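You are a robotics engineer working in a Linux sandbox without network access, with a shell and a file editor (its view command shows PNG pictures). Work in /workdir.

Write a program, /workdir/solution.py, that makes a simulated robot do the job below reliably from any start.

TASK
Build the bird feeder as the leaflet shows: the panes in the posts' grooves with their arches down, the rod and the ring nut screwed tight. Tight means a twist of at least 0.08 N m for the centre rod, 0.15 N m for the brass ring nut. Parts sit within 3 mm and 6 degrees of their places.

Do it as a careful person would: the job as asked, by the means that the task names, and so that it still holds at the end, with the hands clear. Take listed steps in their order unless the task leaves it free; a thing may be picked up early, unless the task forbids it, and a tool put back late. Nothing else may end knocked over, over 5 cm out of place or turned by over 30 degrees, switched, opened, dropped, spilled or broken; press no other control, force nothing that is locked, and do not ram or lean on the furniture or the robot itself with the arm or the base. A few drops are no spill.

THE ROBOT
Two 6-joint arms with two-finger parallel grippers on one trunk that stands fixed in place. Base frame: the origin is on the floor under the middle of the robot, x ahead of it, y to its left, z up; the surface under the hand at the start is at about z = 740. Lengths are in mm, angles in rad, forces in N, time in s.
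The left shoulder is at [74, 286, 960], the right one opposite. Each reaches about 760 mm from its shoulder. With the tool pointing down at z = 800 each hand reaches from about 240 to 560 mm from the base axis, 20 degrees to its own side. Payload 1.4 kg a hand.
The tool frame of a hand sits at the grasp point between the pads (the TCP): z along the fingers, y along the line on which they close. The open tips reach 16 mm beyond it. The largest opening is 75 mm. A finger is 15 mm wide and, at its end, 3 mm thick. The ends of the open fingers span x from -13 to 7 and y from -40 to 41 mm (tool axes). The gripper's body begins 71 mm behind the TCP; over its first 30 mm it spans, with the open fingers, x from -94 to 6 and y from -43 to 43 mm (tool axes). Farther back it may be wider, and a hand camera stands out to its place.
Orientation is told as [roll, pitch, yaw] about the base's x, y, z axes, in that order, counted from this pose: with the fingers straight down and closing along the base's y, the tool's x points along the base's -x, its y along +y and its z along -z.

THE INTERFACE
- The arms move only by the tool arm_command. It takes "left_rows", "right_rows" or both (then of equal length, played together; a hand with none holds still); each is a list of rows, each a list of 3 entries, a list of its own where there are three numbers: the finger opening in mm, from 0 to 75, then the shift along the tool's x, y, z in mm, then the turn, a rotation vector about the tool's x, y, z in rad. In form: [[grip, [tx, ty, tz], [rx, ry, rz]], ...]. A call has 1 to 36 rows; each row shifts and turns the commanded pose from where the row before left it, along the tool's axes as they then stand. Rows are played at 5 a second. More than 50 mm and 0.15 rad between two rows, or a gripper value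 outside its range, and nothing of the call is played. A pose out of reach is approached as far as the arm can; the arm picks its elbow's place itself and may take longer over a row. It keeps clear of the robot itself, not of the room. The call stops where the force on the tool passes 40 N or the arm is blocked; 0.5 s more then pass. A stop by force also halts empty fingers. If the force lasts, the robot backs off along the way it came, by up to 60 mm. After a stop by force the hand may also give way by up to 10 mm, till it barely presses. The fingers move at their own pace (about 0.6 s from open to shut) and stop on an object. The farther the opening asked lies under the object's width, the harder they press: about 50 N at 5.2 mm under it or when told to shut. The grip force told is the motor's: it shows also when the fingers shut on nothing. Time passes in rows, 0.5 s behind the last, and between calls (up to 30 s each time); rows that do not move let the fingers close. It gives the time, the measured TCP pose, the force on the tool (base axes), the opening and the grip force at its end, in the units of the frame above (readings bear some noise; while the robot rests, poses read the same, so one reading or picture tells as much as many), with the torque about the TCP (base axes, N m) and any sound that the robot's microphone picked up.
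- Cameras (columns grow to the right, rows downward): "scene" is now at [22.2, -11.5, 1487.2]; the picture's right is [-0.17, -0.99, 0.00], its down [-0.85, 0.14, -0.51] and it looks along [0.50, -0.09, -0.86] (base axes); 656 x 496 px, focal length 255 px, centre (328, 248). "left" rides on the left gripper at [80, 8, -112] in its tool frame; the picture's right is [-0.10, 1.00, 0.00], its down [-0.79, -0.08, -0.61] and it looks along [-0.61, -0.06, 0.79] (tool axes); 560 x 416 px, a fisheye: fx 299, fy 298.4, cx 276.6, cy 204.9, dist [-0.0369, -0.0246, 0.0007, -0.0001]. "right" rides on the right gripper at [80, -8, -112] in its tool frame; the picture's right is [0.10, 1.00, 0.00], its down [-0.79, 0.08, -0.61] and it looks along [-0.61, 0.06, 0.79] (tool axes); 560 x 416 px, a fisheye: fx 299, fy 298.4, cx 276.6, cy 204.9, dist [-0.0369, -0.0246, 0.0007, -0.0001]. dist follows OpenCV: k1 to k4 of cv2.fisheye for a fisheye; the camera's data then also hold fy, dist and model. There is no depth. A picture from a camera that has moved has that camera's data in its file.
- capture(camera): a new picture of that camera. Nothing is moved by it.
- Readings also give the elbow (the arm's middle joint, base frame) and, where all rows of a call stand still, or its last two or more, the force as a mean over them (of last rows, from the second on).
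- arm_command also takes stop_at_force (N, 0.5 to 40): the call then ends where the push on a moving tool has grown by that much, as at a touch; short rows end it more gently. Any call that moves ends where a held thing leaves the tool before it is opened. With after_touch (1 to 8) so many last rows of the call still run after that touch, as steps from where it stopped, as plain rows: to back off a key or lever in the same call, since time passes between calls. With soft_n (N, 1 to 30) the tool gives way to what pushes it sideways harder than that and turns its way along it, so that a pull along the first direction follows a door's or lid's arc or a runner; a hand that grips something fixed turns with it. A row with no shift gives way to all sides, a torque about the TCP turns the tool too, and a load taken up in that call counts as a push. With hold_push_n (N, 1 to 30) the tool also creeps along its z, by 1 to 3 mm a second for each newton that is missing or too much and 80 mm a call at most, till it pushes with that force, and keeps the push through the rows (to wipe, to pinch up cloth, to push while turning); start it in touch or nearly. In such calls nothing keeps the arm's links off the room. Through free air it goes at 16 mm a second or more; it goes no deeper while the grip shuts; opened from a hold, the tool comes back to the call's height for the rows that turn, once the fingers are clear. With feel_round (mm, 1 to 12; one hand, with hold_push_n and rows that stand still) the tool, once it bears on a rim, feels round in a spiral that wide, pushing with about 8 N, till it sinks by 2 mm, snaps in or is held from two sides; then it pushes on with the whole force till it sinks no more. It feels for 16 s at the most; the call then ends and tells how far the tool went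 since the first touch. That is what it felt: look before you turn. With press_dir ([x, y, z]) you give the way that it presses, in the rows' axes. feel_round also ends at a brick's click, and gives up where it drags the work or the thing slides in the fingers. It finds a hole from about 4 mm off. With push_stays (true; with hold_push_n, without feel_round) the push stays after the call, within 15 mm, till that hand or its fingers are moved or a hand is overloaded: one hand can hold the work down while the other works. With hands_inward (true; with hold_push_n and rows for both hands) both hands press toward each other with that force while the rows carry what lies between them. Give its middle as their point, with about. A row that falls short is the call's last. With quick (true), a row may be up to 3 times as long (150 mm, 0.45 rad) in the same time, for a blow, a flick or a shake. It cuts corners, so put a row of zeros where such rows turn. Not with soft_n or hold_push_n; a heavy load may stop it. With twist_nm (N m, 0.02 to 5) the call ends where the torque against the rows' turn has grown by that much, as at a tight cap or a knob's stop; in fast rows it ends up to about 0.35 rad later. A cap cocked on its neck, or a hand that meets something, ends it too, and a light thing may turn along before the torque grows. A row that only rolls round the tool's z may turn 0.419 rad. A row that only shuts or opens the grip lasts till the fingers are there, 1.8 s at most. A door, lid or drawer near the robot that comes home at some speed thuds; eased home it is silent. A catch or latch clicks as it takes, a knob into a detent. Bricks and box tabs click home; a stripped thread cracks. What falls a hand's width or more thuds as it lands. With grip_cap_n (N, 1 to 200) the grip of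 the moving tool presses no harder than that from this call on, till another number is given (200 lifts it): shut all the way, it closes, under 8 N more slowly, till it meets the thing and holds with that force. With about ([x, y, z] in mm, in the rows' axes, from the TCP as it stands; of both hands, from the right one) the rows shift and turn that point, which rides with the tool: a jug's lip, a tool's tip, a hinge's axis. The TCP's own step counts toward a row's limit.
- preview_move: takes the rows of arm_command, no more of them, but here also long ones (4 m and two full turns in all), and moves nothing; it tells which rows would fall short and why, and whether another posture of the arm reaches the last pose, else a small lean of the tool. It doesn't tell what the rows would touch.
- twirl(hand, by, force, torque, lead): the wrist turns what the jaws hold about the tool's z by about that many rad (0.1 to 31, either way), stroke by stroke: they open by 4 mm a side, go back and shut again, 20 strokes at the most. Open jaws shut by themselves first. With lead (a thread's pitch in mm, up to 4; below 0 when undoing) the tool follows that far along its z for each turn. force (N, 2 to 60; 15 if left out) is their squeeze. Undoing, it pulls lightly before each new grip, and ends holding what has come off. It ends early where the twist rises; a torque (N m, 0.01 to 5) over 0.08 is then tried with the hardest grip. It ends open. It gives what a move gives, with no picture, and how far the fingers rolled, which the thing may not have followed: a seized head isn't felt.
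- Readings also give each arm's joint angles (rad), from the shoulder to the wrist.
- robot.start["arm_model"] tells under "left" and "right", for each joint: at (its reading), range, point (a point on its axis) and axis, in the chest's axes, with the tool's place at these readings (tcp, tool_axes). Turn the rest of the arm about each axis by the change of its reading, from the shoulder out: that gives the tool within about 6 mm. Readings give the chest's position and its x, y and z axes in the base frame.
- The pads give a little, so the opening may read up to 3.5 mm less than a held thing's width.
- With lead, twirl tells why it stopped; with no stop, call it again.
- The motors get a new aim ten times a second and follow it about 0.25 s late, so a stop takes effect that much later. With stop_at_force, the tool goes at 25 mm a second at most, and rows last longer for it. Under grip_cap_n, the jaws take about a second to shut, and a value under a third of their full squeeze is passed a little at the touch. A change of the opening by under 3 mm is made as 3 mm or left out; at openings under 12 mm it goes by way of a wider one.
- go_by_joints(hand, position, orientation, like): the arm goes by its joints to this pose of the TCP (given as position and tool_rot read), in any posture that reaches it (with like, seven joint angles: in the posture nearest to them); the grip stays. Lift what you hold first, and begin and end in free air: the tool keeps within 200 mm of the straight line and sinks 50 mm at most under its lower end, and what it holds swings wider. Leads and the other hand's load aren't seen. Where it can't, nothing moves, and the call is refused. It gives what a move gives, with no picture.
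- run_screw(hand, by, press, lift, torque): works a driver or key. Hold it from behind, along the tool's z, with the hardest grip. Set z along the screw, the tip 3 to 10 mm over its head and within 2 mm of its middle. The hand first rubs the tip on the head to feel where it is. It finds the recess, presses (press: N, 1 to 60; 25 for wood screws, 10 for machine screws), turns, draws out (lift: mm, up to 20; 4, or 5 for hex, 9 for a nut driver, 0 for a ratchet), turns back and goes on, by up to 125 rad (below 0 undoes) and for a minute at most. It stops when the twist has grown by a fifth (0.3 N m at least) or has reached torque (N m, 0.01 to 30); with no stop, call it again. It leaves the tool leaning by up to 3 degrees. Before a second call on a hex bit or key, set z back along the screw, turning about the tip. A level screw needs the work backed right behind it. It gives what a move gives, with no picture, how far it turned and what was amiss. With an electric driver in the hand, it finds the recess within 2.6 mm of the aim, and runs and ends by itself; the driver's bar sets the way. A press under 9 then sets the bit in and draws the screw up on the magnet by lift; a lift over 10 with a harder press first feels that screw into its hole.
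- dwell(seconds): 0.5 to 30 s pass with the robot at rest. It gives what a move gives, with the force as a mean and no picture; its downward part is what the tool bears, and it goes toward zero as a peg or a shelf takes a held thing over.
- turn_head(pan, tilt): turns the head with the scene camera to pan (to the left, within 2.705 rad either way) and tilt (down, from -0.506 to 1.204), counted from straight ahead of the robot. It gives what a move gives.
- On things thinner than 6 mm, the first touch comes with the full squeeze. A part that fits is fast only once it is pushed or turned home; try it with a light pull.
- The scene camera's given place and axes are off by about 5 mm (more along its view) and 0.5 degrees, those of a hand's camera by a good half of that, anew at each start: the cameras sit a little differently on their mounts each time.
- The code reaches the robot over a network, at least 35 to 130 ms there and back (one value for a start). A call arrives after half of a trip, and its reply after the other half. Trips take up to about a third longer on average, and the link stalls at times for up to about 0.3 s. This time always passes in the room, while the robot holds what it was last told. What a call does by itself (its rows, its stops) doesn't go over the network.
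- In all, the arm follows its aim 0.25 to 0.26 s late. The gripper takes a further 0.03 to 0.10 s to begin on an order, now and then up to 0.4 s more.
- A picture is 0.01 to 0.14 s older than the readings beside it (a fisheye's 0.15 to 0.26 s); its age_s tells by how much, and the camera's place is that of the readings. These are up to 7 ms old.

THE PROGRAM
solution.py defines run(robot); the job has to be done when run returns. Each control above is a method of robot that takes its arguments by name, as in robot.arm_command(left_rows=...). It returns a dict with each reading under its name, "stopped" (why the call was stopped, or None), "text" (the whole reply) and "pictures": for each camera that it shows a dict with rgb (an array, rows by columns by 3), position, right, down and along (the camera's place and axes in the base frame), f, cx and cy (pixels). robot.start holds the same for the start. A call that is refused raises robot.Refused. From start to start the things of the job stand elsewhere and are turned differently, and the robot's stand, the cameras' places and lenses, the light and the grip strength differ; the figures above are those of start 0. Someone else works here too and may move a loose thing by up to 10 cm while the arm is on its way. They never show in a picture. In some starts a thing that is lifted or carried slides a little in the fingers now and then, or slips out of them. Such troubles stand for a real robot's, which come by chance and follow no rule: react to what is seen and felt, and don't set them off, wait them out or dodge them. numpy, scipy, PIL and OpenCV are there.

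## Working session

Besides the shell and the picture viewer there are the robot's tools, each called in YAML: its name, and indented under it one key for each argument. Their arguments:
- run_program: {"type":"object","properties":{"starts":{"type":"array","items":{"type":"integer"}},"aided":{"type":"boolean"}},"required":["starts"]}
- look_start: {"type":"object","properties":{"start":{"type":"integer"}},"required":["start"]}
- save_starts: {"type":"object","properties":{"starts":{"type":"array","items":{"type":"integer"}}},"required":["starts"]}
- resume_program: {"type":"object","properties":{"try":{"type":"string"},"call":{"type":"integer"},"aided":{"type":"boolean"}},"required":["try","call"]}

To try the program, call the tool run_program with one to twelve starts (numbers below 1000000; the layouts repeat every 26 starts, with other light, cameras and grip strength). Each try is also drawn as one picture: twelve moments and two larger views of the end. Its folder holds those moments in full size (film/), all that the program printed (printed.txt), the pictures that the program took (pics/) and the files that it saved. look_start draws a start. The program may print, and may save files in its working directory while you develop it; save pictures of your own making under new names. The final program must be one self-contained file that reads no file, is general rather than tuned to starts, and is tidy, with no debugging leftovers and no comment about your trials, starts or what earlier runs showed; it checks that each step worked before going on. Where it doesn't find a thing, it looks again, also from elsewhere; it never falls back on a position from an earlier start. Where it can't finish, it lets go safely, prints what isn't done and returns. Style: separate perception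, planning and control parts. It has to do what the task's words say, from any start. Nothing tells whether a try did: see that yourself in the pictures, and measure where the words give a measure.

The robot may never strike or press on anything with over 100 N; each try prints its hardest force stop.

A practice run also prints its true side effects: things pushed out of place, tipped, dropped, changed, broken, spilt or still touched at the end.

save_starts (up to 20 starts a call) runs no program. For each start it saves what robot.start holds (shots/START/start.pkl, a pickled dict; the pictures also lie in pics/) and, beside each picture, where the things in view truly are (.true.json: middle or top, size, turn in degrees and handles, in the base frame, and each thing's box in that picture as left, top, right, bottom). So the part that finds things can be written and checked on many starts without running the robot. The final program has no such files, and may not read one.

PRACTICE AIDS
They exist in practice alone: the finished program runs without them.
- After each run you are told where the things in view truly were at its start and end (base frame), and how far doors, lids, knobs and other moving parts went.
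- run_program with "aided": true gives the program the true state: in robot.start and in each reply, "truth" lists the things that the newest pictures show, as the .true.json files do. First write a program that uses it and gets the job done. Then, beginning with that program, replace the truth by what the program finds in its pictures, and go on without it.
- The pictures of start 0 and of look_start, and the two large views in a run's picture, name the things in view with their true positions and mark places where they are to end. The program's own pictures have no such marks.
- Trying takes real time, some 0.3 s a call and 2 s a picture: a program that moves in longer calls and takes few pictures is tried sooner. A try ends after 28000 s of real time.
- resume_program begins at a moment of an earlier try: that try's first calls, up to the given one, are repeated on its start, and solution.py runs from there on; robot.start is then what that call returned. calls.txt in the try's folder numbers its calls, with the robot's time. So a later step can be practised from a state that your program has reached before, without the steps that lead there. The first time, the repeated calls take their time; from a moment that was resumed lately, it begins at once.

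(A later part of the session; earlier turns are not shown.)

```bash
cd /workdir; ls; ls src; wc -l src/*; cat tmp/kr1.txt | tail -30; pgrep -af kr.py
```

```text
__pycache__
build.py
pics
runs
shots
solution.py
src
start0
tmp
a_geom.py
b_shape.py
c_robot.py
c_things.py
d_vision.py
e_arm.py
f_world.py
g_find.py
h_lost.py
i_route.py
j_grasp.py
k_site.py
m_drive.py
n_skills.py
o_fit.py
p_job.py
   160 src/a_geom.py
   156 src/b_shape.py
    54 src/c_robot.py
   355 src/c_things.py
   231 src/d_vision.py
   182 src/e_arm.py
   257 src/f_world.py
   276 src/g_find.py
   192 src/h_lost.py
   221 src/i_route.py
   404 src/j_grasp.py
    82 src/k_site.py
   119 src/m_drive.py
   292 src/n_skills.py
   340 src/o_fit.py
   290 src/p_job.py
  3611 total
26 0 OK   framLv percLv cupLv drag site[340.  29.  92.] rodR coneR cupL cupL postR postR postR postR paneR paneR paneR paneR framL percR>(blind) percR> percL percR> roofL washL nutL> | sim 1167 cpu 52
```

```bash
cd /workdir; cat src/o_fit.py
```

```text
# ======================================================================================================================
# Control: fitting and screwing
# ======================================================================================================================

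class Fitter:
    """Puts the thing that an arm holds into a seat, while the other hand's camera watches from the side.

    goal is the thing's pose in the seat, in the base's frame.
    """

    HOVER, MOST_BIAS = 2.5, vec(8, 8, 8, 0.04, 0.04, 0.04)
    RISES, WIND_UPS = (5, 12, 18, 18, 13, 8, 4, 1.5, 0), (0, 0, 1, 0.5, 0, 0, 0, 0, 0)
    TRIES = [(0, 0), (0, 0), (0, 0), (0, 1), (0, -1), (1, 0), (-1, 0)]
    JOSTLE, UNSEATED = vec(0.4, 0.4, 0, 0.001, 0.001, 0.03), vec(3, 3, 5, 0.08, 0.08, 0.08)

    def __init__(self, hands, arm, seat, goal):
        self.hands, self.world, self.driver = hands, hands.world, hands.driver
        self.arm, self.onlookers, self.thing, self.kind = arm, [arm], arm.held, arm.held.kind
        self.seat, self.goal, self.bias, self.shown = seat, goal, np.zeros(6), 0.0
        self.mates = [mate for mate in self.world.of_kind(self.kind.mate)
                      if mate.seat is not None and norm((mate.seat - goal)[:2, 3]) < 70]

    def place(self, height):
        """Where the thing should be at some height over its seat, given how its mates stand."""
        t = self.goal @ shift(0, 0, height)
        if not self.mates:
            return t
        drawn = np.array([mate.seat[:3, 3] - t[:3, 3] for mate in self.mates]) * (1, 1, 0)
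        moves = np.array([(mate.t - mate.seat) @ (0, 0, min(t[2, 3] - FLOOR, mate.shape.high[2]), 1)
                          for mate in self.mates])[:, :3] * (1, 1, 0)
        return moved_by(spun(t, t[:3, 3], cross(drawn, moves)[:, 2].sum() / ((drawn ** 2).sum() + 1)), moves.mean(0))

    def tool(self, height):
        return self.world.base.world() @ self.place(height) @ step(self.bias) @ inv(self.thing.t)

    def height(self):
        return relative(self.thing, self.world.base)[2, 3] - self.goal[2, 3]

    def error(self, height):
        return offset(self.place(height), relative(self.thing, self.world.base))

    def miss(self, height, aside):
        """How far the thing is off its line, in units of its play."""
        error = self.error(height)
        across = np.abs(error[:2] - aside) + (0, self.kind.span * abs(error[5]))
        return max((across / self.kind.play).max(), abs(error[2]) / 1.5)

    def take_in(self, view):
        if self.arm.held:
            self.world.measure_held(view, self.thing)
            self.shown = max(self.shown, self.world.try_fit(view, self.thing).share)
        if self.kind.mate is POST:
            self.world.check_posts(view)
        for mate in self.mates:
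            self.world.measure(view, mate)
        if self.arm.held and set(self.mates) & set(self.world.tipped()):
            raise Trouble("a post has tipped over")

    def sight(self):
        for arm in self.onlookers:
            self.take_in(self.hands.glance(arm)[0])

    def post_witness(self):
        """Sets the other hand's camera, if there is room, where it sees best what the last onlooker sees worst."""
        world, arm, witness, last = self.world, self.arm, self.world.other(self.arm), self.onlookers[-1]
        entry = carry(world.base.world() @ self.goal, Z * (self.kind.catches[0] + self.kind.shape.low[2]))
        depth = unit((entry - last.camera.world()[:3, 3] - 100 * (last is arm) * arm.tool.world()[:3, 0]) * (1, 1, 0))
        low = self.tool(self.kind.fall)
        lowered = [node for tool in (low, low @ shift(0, 0, -BACK_OFF)) for node in
                   arm_nodes(arm, arm.inverse(tool)[0], 60)]

        def wish(postures, sight):
            return travel(postures, witness.q) / 3000 + 1.5 * (sight @ depth) ** 2 + 1.5 * np.abs(sight[:, 2] + 0.35)

        ignoring = [self.thing, world.base] + self.mates
        for point, more in ((entry, []), (entry + 20 * Z, arm.fingers)):
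            with contextlib.suppress(Trouble):
                distance = 170 + 0.5 * self.thing.shape.radius
                view = self.hands.look_at(witness, point, distance, ignoring + more, wish, lowered)[0]
                break
        else:
            return self.hands.park(witness) if last is arm else None
        self.onlookers = [arm, witness]
        self.take_in(view)

    def approach(self):
        self.hands.make_room(self.arm)
        postures, margins = self.arm.inverse([self.tool(self.kind.entry + LIFT * share) for share in (2.5, 2, 1.5, 1)])
        if margins[-1] < 0:
            raise Trouble("the seat is out of the %s arm's reach" % self.arm.name)
        self.driver.go(self.arm, postures[np.argmax(margins >= min(margins[-1], 0.04))])
        self.take_in(self.hands.glance(self.arm)[0])
        self.world.estimate.doubt(self.thing, 0.2 * World.SLIP, axes=inv(self.thing.t))
        self.post_witness()

    def align(self, height, aside):
        """Comes down to a height again and again, till the readings and then the pictures show the thing on its line."""
        for count in range(9):
            self.driver.sink(self.arm, [self.tool(height + rise) for rise in self.RISES], self.WIND_UPS)
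            if self.miss(height, aside) < 1 + 0.1 * count or count % 4 == 3:
                self.sight()
                if self.miss(height, aside) < 1.1 + 0.1 * count:
                    return
            error = self.error(height) - np.r_[aside, 0, 0, 0, 0]
            self.bias = np.clip(self.bias - (0.9 if count == 0 else 0.6) * error, -self.MOST_BIAS, self.MOST_BIAS)
        if self.miss(height, aside) > 4:
            raise Trouble("the %s doesn't come onto its line" % self.thing.name)

    def check_hold(self):
        """Makes sure that the thing has shown plainly in some view; else it isn't held as it is thought to be."""
        if self.shown < (0.45 if self.kind in (CUP, NUT) else 0.6) - 0.08 * self.thing.misses:
            self.hands.distrust(self.thing)
            self.thing.astray = True
            raise Trouble("the %s doesn't show as it is thought to be held" % self.thing.name)

    def probe(self, catch):
        """Goes on down in short steps; tells whether the thing got past a height at which it may catch."""
        for depth in (1.5, 4.0) if self.kind.thread else (1.5, 4.0, 6.5):
            self.driver.sink(self.arm, [self.tool(catch - depth)])
            if self.height() > catch - depth + 2.6:
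                return False
        return True

    def stir(self, catch, radius):
        """Slides the thing round in a small circle on what it has caught on; tells whether it then goes on down."""
        tool, middle = self.tool(catch - 4), self.thing.world()[:3, 3]
        swing = radius / max(self.kind.span, 30) if self.kind.span else 0.0
        tools = [moved_by(spun(tool, middle, swing * math.sin(2 * a)), radius * vec(math.cos(a), math.sin(a), 0))
                 for a in np.linspace(0, 2 * PI, 13)]
        self.driver.follow(self.arm, self.arm.inverse([tool] + tools + [tool])[0], 1.5)
        self.driver.sink(self.arm, [self.tool(catch - 5)])
        return self.height() < catch - 2

    def work_in(self, catch):
        """Stirs the thing in ever wider circles, unless that would upset the posts; tells whether it went on down."""
        return self.kind.mate is not POST and any(self.stir(catch, radius) for radius in (1.0, 1.8, 2.6))

    def get_past(self, catch):
        """Goes down past a height at which the thing may catch; tells whether it did."""
        if self.height() > catch + self.HOVER + 4:
            self.descend(catch + self.HOVER)
        return self.probe(catch) or self.work_in(catch)

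    def descend(self, height):
        """Goes down the line to a height, minding how far the thing is off it and how far the arm lags."""
        while self.height() > height + 1:
            before = self.height()
            goal = max(height, before - 30)
            self.driver.sink(self.arm, [self.tool(h) for h in np.linspace(before, goal, int((before - goal) / 6) + 2)[1:]])
            lag, moved = self.height() - goal, before - self.height() > 0.7
            if lag > (9 if moved else 4) and not self.work_in(self.height()):
                raise Trouble("the %s sticks on its way down" % self.thing.name)
            self.bias[:3] -= np.r_[np.clip(0.6 * self.error(goal)[:2], -1, 1), np.clip(self.height() - goal - 2, 0, 3)]
            if goal == height and lag < (2.5 if moved else 4):
                return

    def run_in_grooves(self):
        """Rocks a pane that has just entered, so that both posts take its edges, and sees halfway down that they did."""
        self.descend(POST_LENGTH - 10)
        tool, across = self.tool(POST_LENGTH - 10), self.thing.world()[:3, 1]
        self.driver.follow(self.arm, self.arm.inverse(moved_by(tool, np.outer((0, 2.2, -2.2, 1.5, -1.5, 0), across)))[0], 1.5)
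        self.descend(45)
        views = [self.hands.glance(arm)[0] for arm in self.onlookers]
        for post in self.mates:
            axis = cross(Z, unit(post.t[:3, 3] - self.goal[:3, 3])) @ post.t[:3, :3]
            leaning = [post.t @ turn(axis * angle) for angle in (0.04, 0.06, 0.08)]
            if sum(self.world.rival(view, post, leaning)[0] for view in views) > 24:
                raise Trouble("the pane pushes a post aside")

    def lower(self):
        kind = self.kind
        self.descend(kind.hover + self.HOVER + self.RISES[0] + 10)
        for count, aside in enumerate(self.TRIES):
            self.align(kind.hover + self.HOVER, 1.3 * kind.play * aside)
            self.check_hold()
            if all(self.get_past(catch) for catch in kind.catches):
                if kind is PANE:
                    self.run_in_grooves()
                self.descend(kind.fall)
                if not kind.fall:
                    self.driver.sink(self.arm, [self.tool(-2.5)])
                return
            self.world.estimate.doubt(self.thing, 0.05 * World.SLIP, axes=inv(self.thing.t))
            for mate in self.mates:
                self.world.estimate.doubt(mate, self.JOSTLE)
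            self.driver.glide(self.arm, moved_by(self.arm.tool.world(), (kind.hover + 8 - self.height()) * Z), 8)
            self.sight()
            if count == 1 and self.arm.held:
                self.world.estimate.doubt(self.thing, World.SLIP * (0.2, 1, 0.2, 1, 0.2, 1), axes=inv(self.thing.t))
                self.post_witness()
        raise Trouble("the %s doesn't go in" % self.thing.name)

    def withdraw(self):
        """Takes the thing straight up and out again, if it is still held."""
        if self.arm.held:
            rise = max(self.kind.entry + LIFT - self.height(), 0)
            self.driver.glide(self.arm, moved_by(self.arm.tool.world(), rise * Z), 8)
            for mate in self.mates:
                self.world.estimate.doubt(mate, self.JOSTLE)
            if self.kind is ROD:
                self.sound()

    def sound(self):
        """Feels for the floor beside the stud with the rod's end, as pictures hardly show how far it has slid."""
        self.bias, aside = np.zeros(6), 18 * unit((self.arm.foot - self.thing.middle()) * (1, 1, 0))
        above = moved_by(self.tool(self.height() + LIFT), aside)
        self.driver.glide(self.arm, moved_by(above, -aside), 8)
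        self.driver.glide(self.arm, above, 8)
        for height in np.arange(self.height() - 4, -16, -4):
            self.driver.sink(self.arm, [moved_by(self.tool(height), aside)])
            if self.height() > height + 5:
                self.thing.t = self.thing.t @ shift(0, 0, -self.height())
                break
        self.driver.glide(self.arm, above, 8)

    def views(self):
        """Yields views of the thing: from where the cameras are, then from other sides."""
        for arm in self.onlookers[::-1]:
            yield self.hands.glance(arm)[0]
        with contextlib.suppress(Trouble):
            for view, _ in self.hands.look_round(self.arm, self.thing, [150 + self.kind.shape.radius] * 2):
                yield view

    def leave(self):
        """Lets go and sees whether the thing has come to sit in its seat."""
        world, thing, votes = self.world, self.thing, []
        self.arm.held = None
        world.stand(thing, world.base, self.goal, self.kind.entry, 0.008)
        self.hands.let_go(self.arm, self.arm.gap + 1)
        world.estimate.doubt(world.base, (0.4, 0.4, 0, 0, 0, 0.003))
        for mate in self.mates:
            world.estimate.doubt(mate, self.JOSTLE)
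        for view in self.views():
            too_high = world.rival(view, thing, moved_by(thing.t, np.outer((4, 7, 10), Z)))[0] > 15
            votes.append(-1 if too_high else int(world.measure(view, thing, 0.4)))
            self.take_in(view)
            if len(votes) >= len(self.onlookers) and sum(votes) > 0:
                break
        else:
            world.estimate.doubt(thing, self.UNSEATED)
            thing.astray = True
            self.hands.find(thing, self.arm)
        if not world.sits(thing, self.seat):
            raise Trouble("the %s doesn't sit in its place" % thing.name)
        thing.seat = self.seat


class Screwer:
    """Screws a thing tight that a fitter has set on its thread; the fingers' squeeze limits the twist."""

    PITCH, PUSH = 1.1, vec(0, 0, -4)

    def __init__(self, hands, thing):
        self.hands, self.world, self.driver = hands, hands.world, hands.driver
        self.thing, self.thread, self.seat = thing, thing.kind.thread, SEATS[thing.kind][0]

    def on_thread(self):
        way, lean = self.world.misfit(self.thing, self.seat)
        return self.thing.started and norm(way[:2]) < 5 and lean < 0.1

    def mount(self):
        """Takes the thing to stand on its thread, as high and as turned as it is thought to be."""
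        t = relative(self.thing, self.world.base)
        self.world.stand(self.thing, self.world.base, flat(0, 0, t[2, 3], yaw_of(t)), self.thing.kind.entry, 0.004)

    def start(self, t):
        """Makes a first stroke with the hold that brought the thing to pose t on the base, and lets go."""
        thing, world = self.thing, self.world
        arm = world.holder(thing)
        with contextlib.suppress(Trouble):
            self.hands.park(world.other(arm))
        tool = world.base.world() @ t @ inv(thing.t)
        postures = plan_stroke(room_for(world, arm), arm, thing, tool, arm.gap + LEAVE_GAP)
        thing.started = True
        with contextlib.suppress(Trouble):
            self.driver.follow(arm, postures, 30, self.PUSH)
            self.driver.follow(arm, postures[[-1, -1]], 30)
        self.mount()
        arm.held = None
        self.hands.let_go(arm, arm.gap + 1, TAKE_GAP)

    def centre(self, hold):
        """Sets the open fingers round the thing, after a look at it."""
        arm, thing = hold.arm, self.thing
        self.world.measure(self.hands.glance(arm)[0], thing)
        tool = moved_by(self.world.base.world() @ hold.grasp, (thing.t[2, 3] * Z))
        if norm((arm.tool.world() - tool)[:3, 3]) > 2:
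            self.driver.glide_freely(arm, tool, 10)
        return tool

    def stroke(self, hold, postures):
        """Turns the thing once and goes back; gives the twist that the wrist is relieved of as the fingers open.

        It shows both in the torque reading and in how far the wrist springs forward.
        """
        arm, driver = hold.arm, self.driver
        driver.grip(arm, 0)
        if abs(arm.gap - hold.width) > 4:
            self.hands.distrust(self.thing)
            self.hands.let_go(arm, hold.width, TURN_GAP)
            raise Trouble("the fingers shut to %.0f mm on the %s" % (arm.gap, self.thing.name))
        driver.follow(arm, postures, 49)
        wound, before = driver.twist(arm), arm.reading
        driver.grip(arm, hold.width + TURN_GAP)
        twist = (wound - driver.twist(arm) + offset(before, arm.reading)[5] * arm.STIFFNESS[5]) / 2
        driver.follow(arm, postures[::-1], 49)
        return twist

    def tight(self, twists):
        """Whether the thing is down and the last strokes' twist is enough; a mean of few readings has to be higher."""
        firm = any(len(twists) >= count and np.mean(twists[-count:]) > self.thread.twist + extra
                   for count, extra in ((2, 0.06), (3, 0.03), (7, 0.01)))
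        return firm and self.thing.t[2, 3] < self.seat[2, 3] + 1

    def tighten(self):
        world, thing = self.world, self.thing
        self.mount()
        hold = plan_screwing(world, thing)
        hold.grasp = turn(Z * yaw_of(thing.t)) @ hold.grasp
        arm, twists, turned = hold.arm, [], 0.0
        self.hands.make_room(arm)
        self.hands.ready(arm, hold.width + TURN_GAP)
        self.driver.go(arm, posture_for(arm, backed_off(arm, world.base.world() @ shift(*thing.t[:3, 3]) @ hold.grasp)))
        while not self.tight(twists):
            postures = plan_stroke(room_for(world, arm, [thing]), arm, thing, self.centre(hold), hold.width + TURN_GAP)
            if turned > 85 or len(postures) < 4:
                self.hands.let_go(arm, hold.width, TURN_GAP)
                raise Trouble("the %s doesn't get tight" % thing.name)
            # The twist that is left at a stroke's end varies with where it ends.
            postures = postures[:len(postures) - min(sum(np.less(twists, self.thread.twist)) % 7, len(postures) // 4)]
            twists.append(self.stroke(hold, postures))
            angle = STROKE_STEP * (len(postures) - 1)
            turned += angle
            height = max(thing.t[2, 3] - self.PITCH * angle / (2 * PI), self.seat[2, 3])
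            thing.t = flat(*thing.t[:2, 3], height, yaw_of(thing.t) - angle)
            world.estimate.doubt(thing, (0, 0, 0.3, 0, 0, 0.2))
        self.hands.let_go(arm, hold.width, TURN_GAP)
        thing.seat = self.seat
```

```bash
cd /workdir; cat src/p_job.py src/k_site.py
```

```text
# ======================================================================================================================
# The job
# ======================================================================================================================

MISHAPS = (Trouble, ValueError, LookupError, ArithmeticError, TypeError, AttributeError)


class Job:
    """Builds the feeder step by step; a step that goes wrong is thought out anew from what is then known."""

    TRIES = 11

    def __init__(self, robot):
        self.hands = Hands(robot)
        self.world, self.driver, self.rng = self.hands.world, self.hands.driver, self.hands.rng
        self.misfits, self.put_off = 0, collections.Counter()

    def insist(self, action, *arguments):
        for _ in range(self.TRIES - 1):
            try:
                return action(*arguments)
            except MISHAPS as trouble:
                print("Trying again:", trouble)
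        return action(*arguments)

    def begin(self):
        """Finds the things, and each arm's errors by looking at the base."""
        world = self.world
        if world.sides is None:
            world.zones = [Node(pose(), None, zone_shape((200, -1000, TABLE), (1400, 1000, 900)), "zone")]
        if not self.hands.search([BASE]):
            raise Trouble("the base is not to be found")
        for arm in world.arms:
            seen = [world.base in marks or rediscover(world, view, world.base)
                    for view, marks in self.hands.look_round(arm, world.base, (280, 240, 170, 170))]
            if sum(seen) < 2:
                raise Trouble("the %s hand's camera doesn't make out the base" % arm.name)
        if missing(world):
            self.hands.search(WANTED)

    def make_sure(self, thing):
        if thing.astray:
            return self.hands.find(thing)
        if self.world.unsure(thing) > 4:
            hold = plan_take(self.world, thing, [], self.rng)
            self.hands.find(thing, hold and hold.arm)
        if thing.kind is NUT:  # From one side, its two ends look alike.
            self.hands.track_down(thing)

    def empty_hands(self):
        for arm in self.world.arms:
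            if arm.held:
                self.hands.put_down(arm, plan_spot(self.world, arm, swept_room(self.world.base.t[None]), self.rng))

    def lift_out(self, thing):
        hold = height_of(thing) > 5 and plan_rough_take(self.world, thing, self.rng)
        if hold:
            self.hands.take(hold, thing)
            self.empty_hands()
            thing.astray = True
        return bool(hold)

    def draw_out(self, thing):
        arm = nearer_arm(self.world, thing.middle())
        cost, start, way = plan_draw(self.world, arm, thing, self.rng)
        if np.isfinite(cost) and not thing.parent:
            self.hands.draw(arm, thing, start, way)
        return thing.astray

    def rake_out(self, thing):
        world, plan = self.world, height_of(thing) > 5 and plan_stick(self.world, thing, self.rng)
        if plan:
            self.make_sure(plan[0])
            plan = plan_stick(world, thing, self.rng)
        if plan:
            stick, hold = plan
            self.hands.take(hold, stick)
            cost, start, way = plan_rake(world, Hold(hold.arm, inv(stick.t), hold.arm.gap), stick, thing, self.rng)
            if np.isfinite(cost):
                self.hands.draw(hold.arm, thing, start, way)
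        return bool(plan)

    def take(self, thing, seats):
        """Takes a thing up, if it can be done so that it can go on to one of some seats; gives the arm.

        One that can't be gripped so where it lies is looked at anew if it may lean on something, and is then moved by
        one means after another: a rough hold, the fingertips, or another part as a rake.
        """
        world, means = self.world, 2 * [self.lift_out, self.draw_out, self.rake_out]
        for count in range(7):
            self.make_sure(thing)
            self.empty_hands()
            hold = plan_take(world, thing, seats, self.rng)
            if hold:
                self.hands.take(hold, thing)
                return hold.arm
            if count == 0 and thing.depth == 0 and still_room(world, [thing]).gaps(thing.shape, thing.world()[None])[0] < 3:
                thing.astray = True
            elif not any(move(thing) for move in means[count // 2:][:3]):
                break
        self.put_off[thing] += 1
        raise Trouble("the %s is out of reach" % thing.name)

    def place_base(self):
        """Clears the way for the base and slides it to where both arms reach all of it."""
        world = self.world
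        site = plan_site(world)
        for _ in range(16):
            error = offset(site, world.base.t)
            if norm(error[:2]) < 6 and abs(error[5]) < 0.07:
                return
            way = plan_slide(world, site)
            things = [arm.held for arm in world.arms if arm.held] or in_the_way(world, way)
            if things:
                arm = world.holder(things[0]) or self.take(things[0], [])
                self.hands.put_down(arm, plan_spot(world, arm, swept_room(way), self.rng))
            else:
                if world.unsure(world.base) > 5:
                    self.hands.find(world.base)
                hold, count = plan_drag(world, way)
                self.hands.drag(hold, way[:count])
                self.hands.find(world.base, hold.arm)
        raise Trouble("the base doesn't get to its place")

    def loose(self, kind):
        """The things of a kind that are still to be built in, in the order to take them.

        One that is held comes first and one that couldn't be got at last; far ones come while others can serve as rakes.
        """
        world = self.world
        if not any(thing.seat is None for thing in world.of_kind(kind)):
            self.hands.search([kind, *(holder for holder in STOCK if STOCK[holder][0] is kind)])
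        things = [thing for thing in world.of_kind(kind) if thing.seat is None]
        if not things:
            raise Trouble("no %s is to be found" % kind.name)
        things.sort(key=lambda thing: (thing.middle()[0] < 690, thing.middle()[0]))
        return sorted(things, key=lambda thing: (not world.holder(thing), self.put_off[thing]))

    def bring(self, thing, wanted):
        """Gets a thing into a hand that can put it into a seat, if it can be one of the wanted; gives its Fitter."""
        world, kind = self.world, thing.kind
        for count in range(6):
            arm = world.holder(thing) or self.take(thing, wanted)
            hold, free, over = Hold(arm, inv(thing.t), arm.gap), world.free_seats(kind), None
            for seats in (wanted, free):
                cost, seat, goal = plan_seating(world, arm, seats)
                if np.isfinite(cost):
                    return Fitter(self.hands, arm, seat, goal)
                over = plan_hand_over(world, thing, hold, seating_options(world, world.other(arm), thing, seats), self.rng)
                if over:
                    break
            else:
                wishes = relay_options(world, arm, thing, seating_options(world, arm, thing, free))
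                over = plan_hand_over(world, thing, hold, wishes, self.rng)
            if not over and (kind is PANE or count % 2):
                over = plan_hand_over(world, thing, hold, self.rng.uniform(0, 1, len(kind.grasps)), self.rng)
            if over:
                self.hands.hand_over(arm, *over[1:])
            elif kind is not PANE:
                with contextlib.suppress(Trouble):
                    self.empty_hands()
        raise Trouble("no way to the seat for the " + thing.name)

    def suspect(self):
        """Has the feeder looked over before the next step."""
        self.world.knocks.append(self.world.base.middle())

    def review(self):
        """Sees whether the parts that only stand or lie in their places are still there; others are loose again."""
        world, due = self.world, self.due()
        kinds = (CUP, PERCH) + (POST, PANE) * (FRAME in due) + (FRAME,) * (ROOF in due)
        for thing in self.hands.inspect([thing for thing in world.of_kind(*kinds) if thing.seat is not None]):
            found = self.hands.track_down(thing)
            if thing.seat is not None and not (found and world.stays(thing)):
                print("A %s has been knocked out of its place." % thing.name)
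                world.unseat(thing)
            if not found:
                world.forget(thing)
        if FRAME in self.due() and FRAME not in due:
            self.review()

    def settle(self):
        """Finds what has gone astray. What fell into a seat may stay there; what fell near the feeder may have hit it."""
        world = self.world
        for thing in [thing for thing in world.things if thing.astray]:
            if world.holder(thing):
                self.empty_hands()
            self.hands.find(thing)
            if thing.seat is not None and not world.stays(thing):
                world.unseat(thing)
            if thing.seat is None and not thing.kind.thread:
                thing.seat = next((seat for seat in world.free_seats(thing.kind) if world.sits(thing, seat)), None)
        if any(norm((knock - world.base.middle())[:2]) < 220 for knock in world.knocks):
            self.review()
        world.knocks.clear()

    def right(self, post):
        """Sets a tipped post upright where it stands; failing that, it has to be built in anew."""
        print("A post has tipped over.")
        plan = post.misses < 4 and plan_righting(self.world, post)
        post.misses += 1
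        self.suspect()
        if plan:
            self.hands.set_upright(post, *plan)
        else:
            self.world.unseat(post)

    def due(self):
        """The kinds that are still to be built in, in the leaflet's order."""
        return [kind for kind in SEATS if self.world.free_seats(kind)]

    def advance(self):
        """Builds the next thing in, or first rights a post or takes a thing away that lies in the way."""
        self.settle()
        for post in self.world.tipped()[:1]:
            return self.right(post)
        for kind in self.due()[:1]:
            things = self.loose(kind)
            strewn = litter(self.world, things[0])
            if len(strewn) > 1 or set(strewn) - set(things):
                self.take(next((thing for thing in strewn if plan_take(self.world, thing, [], self.rng)), strewn[0]), [])
                self.empty_hands()
            else:
                self.install(sorted(things, key=lambda thing: thing not in strewn))
                if kind in (PANE, PERCH) and kind not in self.due():
                    self.suspect()

    def fit(self, fitter):
        """Lowers a thing into its seat. If that fails, the feeder or the hold on the thing may be amiss."""
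        try:
            fitter.approach()
            fitter.lower()
            self.misfits = 0
        except Trouble:
            self.misfits += 1
            fitter.thing.astray |= self.misfits % 3 == 0
            if self.misfits % 2 == 0 or fitter.kind in (PANE, FRAME, ROOF):
                self.suspect()
            fitter.withdraw()
            raise

    def install(self, things):
        """Builds the first of some like things in."""
        world, thing, kind = self.world, things[0], things[0].kind
        seats, screwer = world.free_seats(kind), Screwer(self.hands, thing)
        if not (kind.thread and screwer.on_thread()):
            if all(np.isinf(seating_options(world, arm, thing, seats)).all() for arm in world.arms):
                self.place_base()
                self.suspect()
            wanted = [plan_pairing(world, things, seats)] if len(seats) > 1 and not world.holder(thing) else seats
            fitter = self.bring(thing, wanted)
            self.fit(fitter)
            if not kind.thread:
                return fitter.leave()
            screwer.start(fitter.place(fitter.height()))
        screwer.tighten()

    def build(self):
        self.insist(self.begin)
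        self.insist(self.place_base)
        for _ in range(2 * sum(map(len, SEATS.values()))):
            if self.due():
                self.insist(self.advance)
        if self.due():
            raise Trouble("the parts don't stay in their places")

    def clear_hands(self):
        """Puts down what is still held, and takes the hands away from the work."""
        self.empty_hands()
        for arm in self.world.arms:
            self.hands.park(arm)

    def undone(self):
        return ["%d x %s" % (len(self.world.free_seats(kind)), kind.name) for kind in self.due()]


def run(robot):
    job = Job(robot)
    try:
        job.build()
    except MISHAPS as trouble:
        print("Stopped: %s. Not built in: %s." % (trouble, ", ".join(job.undone())))
    else:
        print("The bird feeder is built.")
    try:
        job.insist(job.clear_hands)
    except MISHAPS as trouble:
        print("The hands could not be taken clear:", trouble)


# ======================================================================================================================
# Planning: the place to build at
# ======================================================================================================================

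def fixed_room(world):
    holders = world.of_kind(PERCH_BLOCK, *STOCK)
    return Room([thing for thing in world.things if any(map(thing.hangs_on, holders))] + world.zones + [world.plate])


def plan_site(world):
    """Where both arms reach all of the feeder: square to the robot, and as near to its middle as the holders allow."""
    quarters = round(yaw_of(world.base.t) / (PI / 2))
    sites = np.array([flat(336, y, TABLE, quarters * PI / 2) for y in range(0, 250, 5)])
    return sites[np.argmax(fixed_room(world).gaps(BASE.shape, sites) > 11)]


def sliding(a, b):
    """The poses that the base goes through from a to b."""
    way = offset(a, b)
    return np.array([between(a, b, share) for share in np.linspace(0, 1, int(norm(way[:3]) / 10 + abs(way[5]) * 15) + 2)])


def plan_slide(world, site):
    """The poses that the base goes through to a site, past the holders."""
    start, room, ways = world.base.t, fixed_room(world), []
    least = min(8, room.gaps(BASE.shape, start[None])[0] - 2)
    (x0, y0), (x1, y1) = start[:2, 3], site[:2, 3]
    for x, y, turned in itertools.product(np.linspace(x0, x1, 4), (y0, (y0 + y1) / 2, *(max(y0, y1) + vec(15, 35, 60))),
                                          (0.3, 1.0)):
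        via = flat(x, y, TABLE, yaw_of(start) + turned * wrap(yaw_of(site) - yaw_of(start)))
        ways.append(np.vstack([sliding(start, via), sliding(via, site)[1:]]))
    for way in [sliding(start, site)] + sorted(ways, key=len):
        if room.gaps(BASE.shape, way).min() > least:
            return way
    raise Trouble("no way for the base past the holders")


def swept_room(way):
    """The space that the base needs on its way and at its end."""
    around = zone_shape((-145, -115, 0), (145, 115, RIM))
    return Room([Node(t, None, BASE.shape) for t in way[::3]] + [Node(way[-1], None, around)])


def in_the_way(world, way):
    room, fixed = swept_room(way), fixed_room(world).nodes
    loose = [thing for thing in world.things if not thing.hangs_on(world.base) and thing not in fixed]
    now = Room([world.base])
    return [thing for thing in loose for t in [thing.world()[None]]
            if room.gaps(thing.shape, t)[0] < min(12, now.gaps(thing.shape, t)[0] - 2)]


def litter(world, wanted):
    """The other loose parts that lie on or against the feeder, or over a wanted one: the highest first."""
    feeder = Room([thing for thing in world.things if thing is world.base or thing.seat is not None])
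    above = Room([Node(t, None, wanted.shape) for t in moved_by(wanted.world(), np.outer((6, 15, 30), Z))])
    loose = [thing for thing in world.of_kind(*SEATS)
             if thing is not wanted and thing.seat is None and not thing.started and not world.holder(thing)]
    things = [thing for thing in loose for t in [thing.world()[None]]
              if feeder.gaps(thing.shape, t)[0] < 3 or above.gaps(thing.shape, t)[0] < -1.5]
    return sorted(things, key=lambda thing: -thing.middle()[2])


def plan_drag(world, way):
    """The hold on the base's rim that takes it farthest along a way, and through how many of its poses."""
    room, best = still_room(world, [world.base]), []
    grasps = all_grasps(BASE).reshape(-1, 4, 4)
    widths, along = np.tile(BASE.widths, 2), unit(way[-1, :3, 3] - way[0, :3, 3])
    lever = np.abs(cross((way[0] @ grasps)[:, :3, 3] - way[0, :3, 3], along)[:, 2])
    for arm in world.arms:
        costs = np.array([grasp_costs(arm, room, BASE, t, grasps, widths + TAKE_GAP, 0) for t in way[::2]])
        costs = np.maximum.accumulate(costs, 0)
        total = costs + np.tile(BASE.costs, 2) + lever / 60 + 6 * np.linspace(1, 0, len(costs))[:, None]
        if len(costs) > 1:
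            total[0] = np.inf
        reached, i = cheapest(total)
        count = len(way) if reached == len(costs) - 1 else 2 * reached + 1
        best.append((total[reached, i], Hold(arm, grasps[i], widths[i]), count))
    if not np.isfinite(min(best, key=first)[0]):
        raise Trouble("no hold on the base")
    return min(best, key=first)[1:]
```

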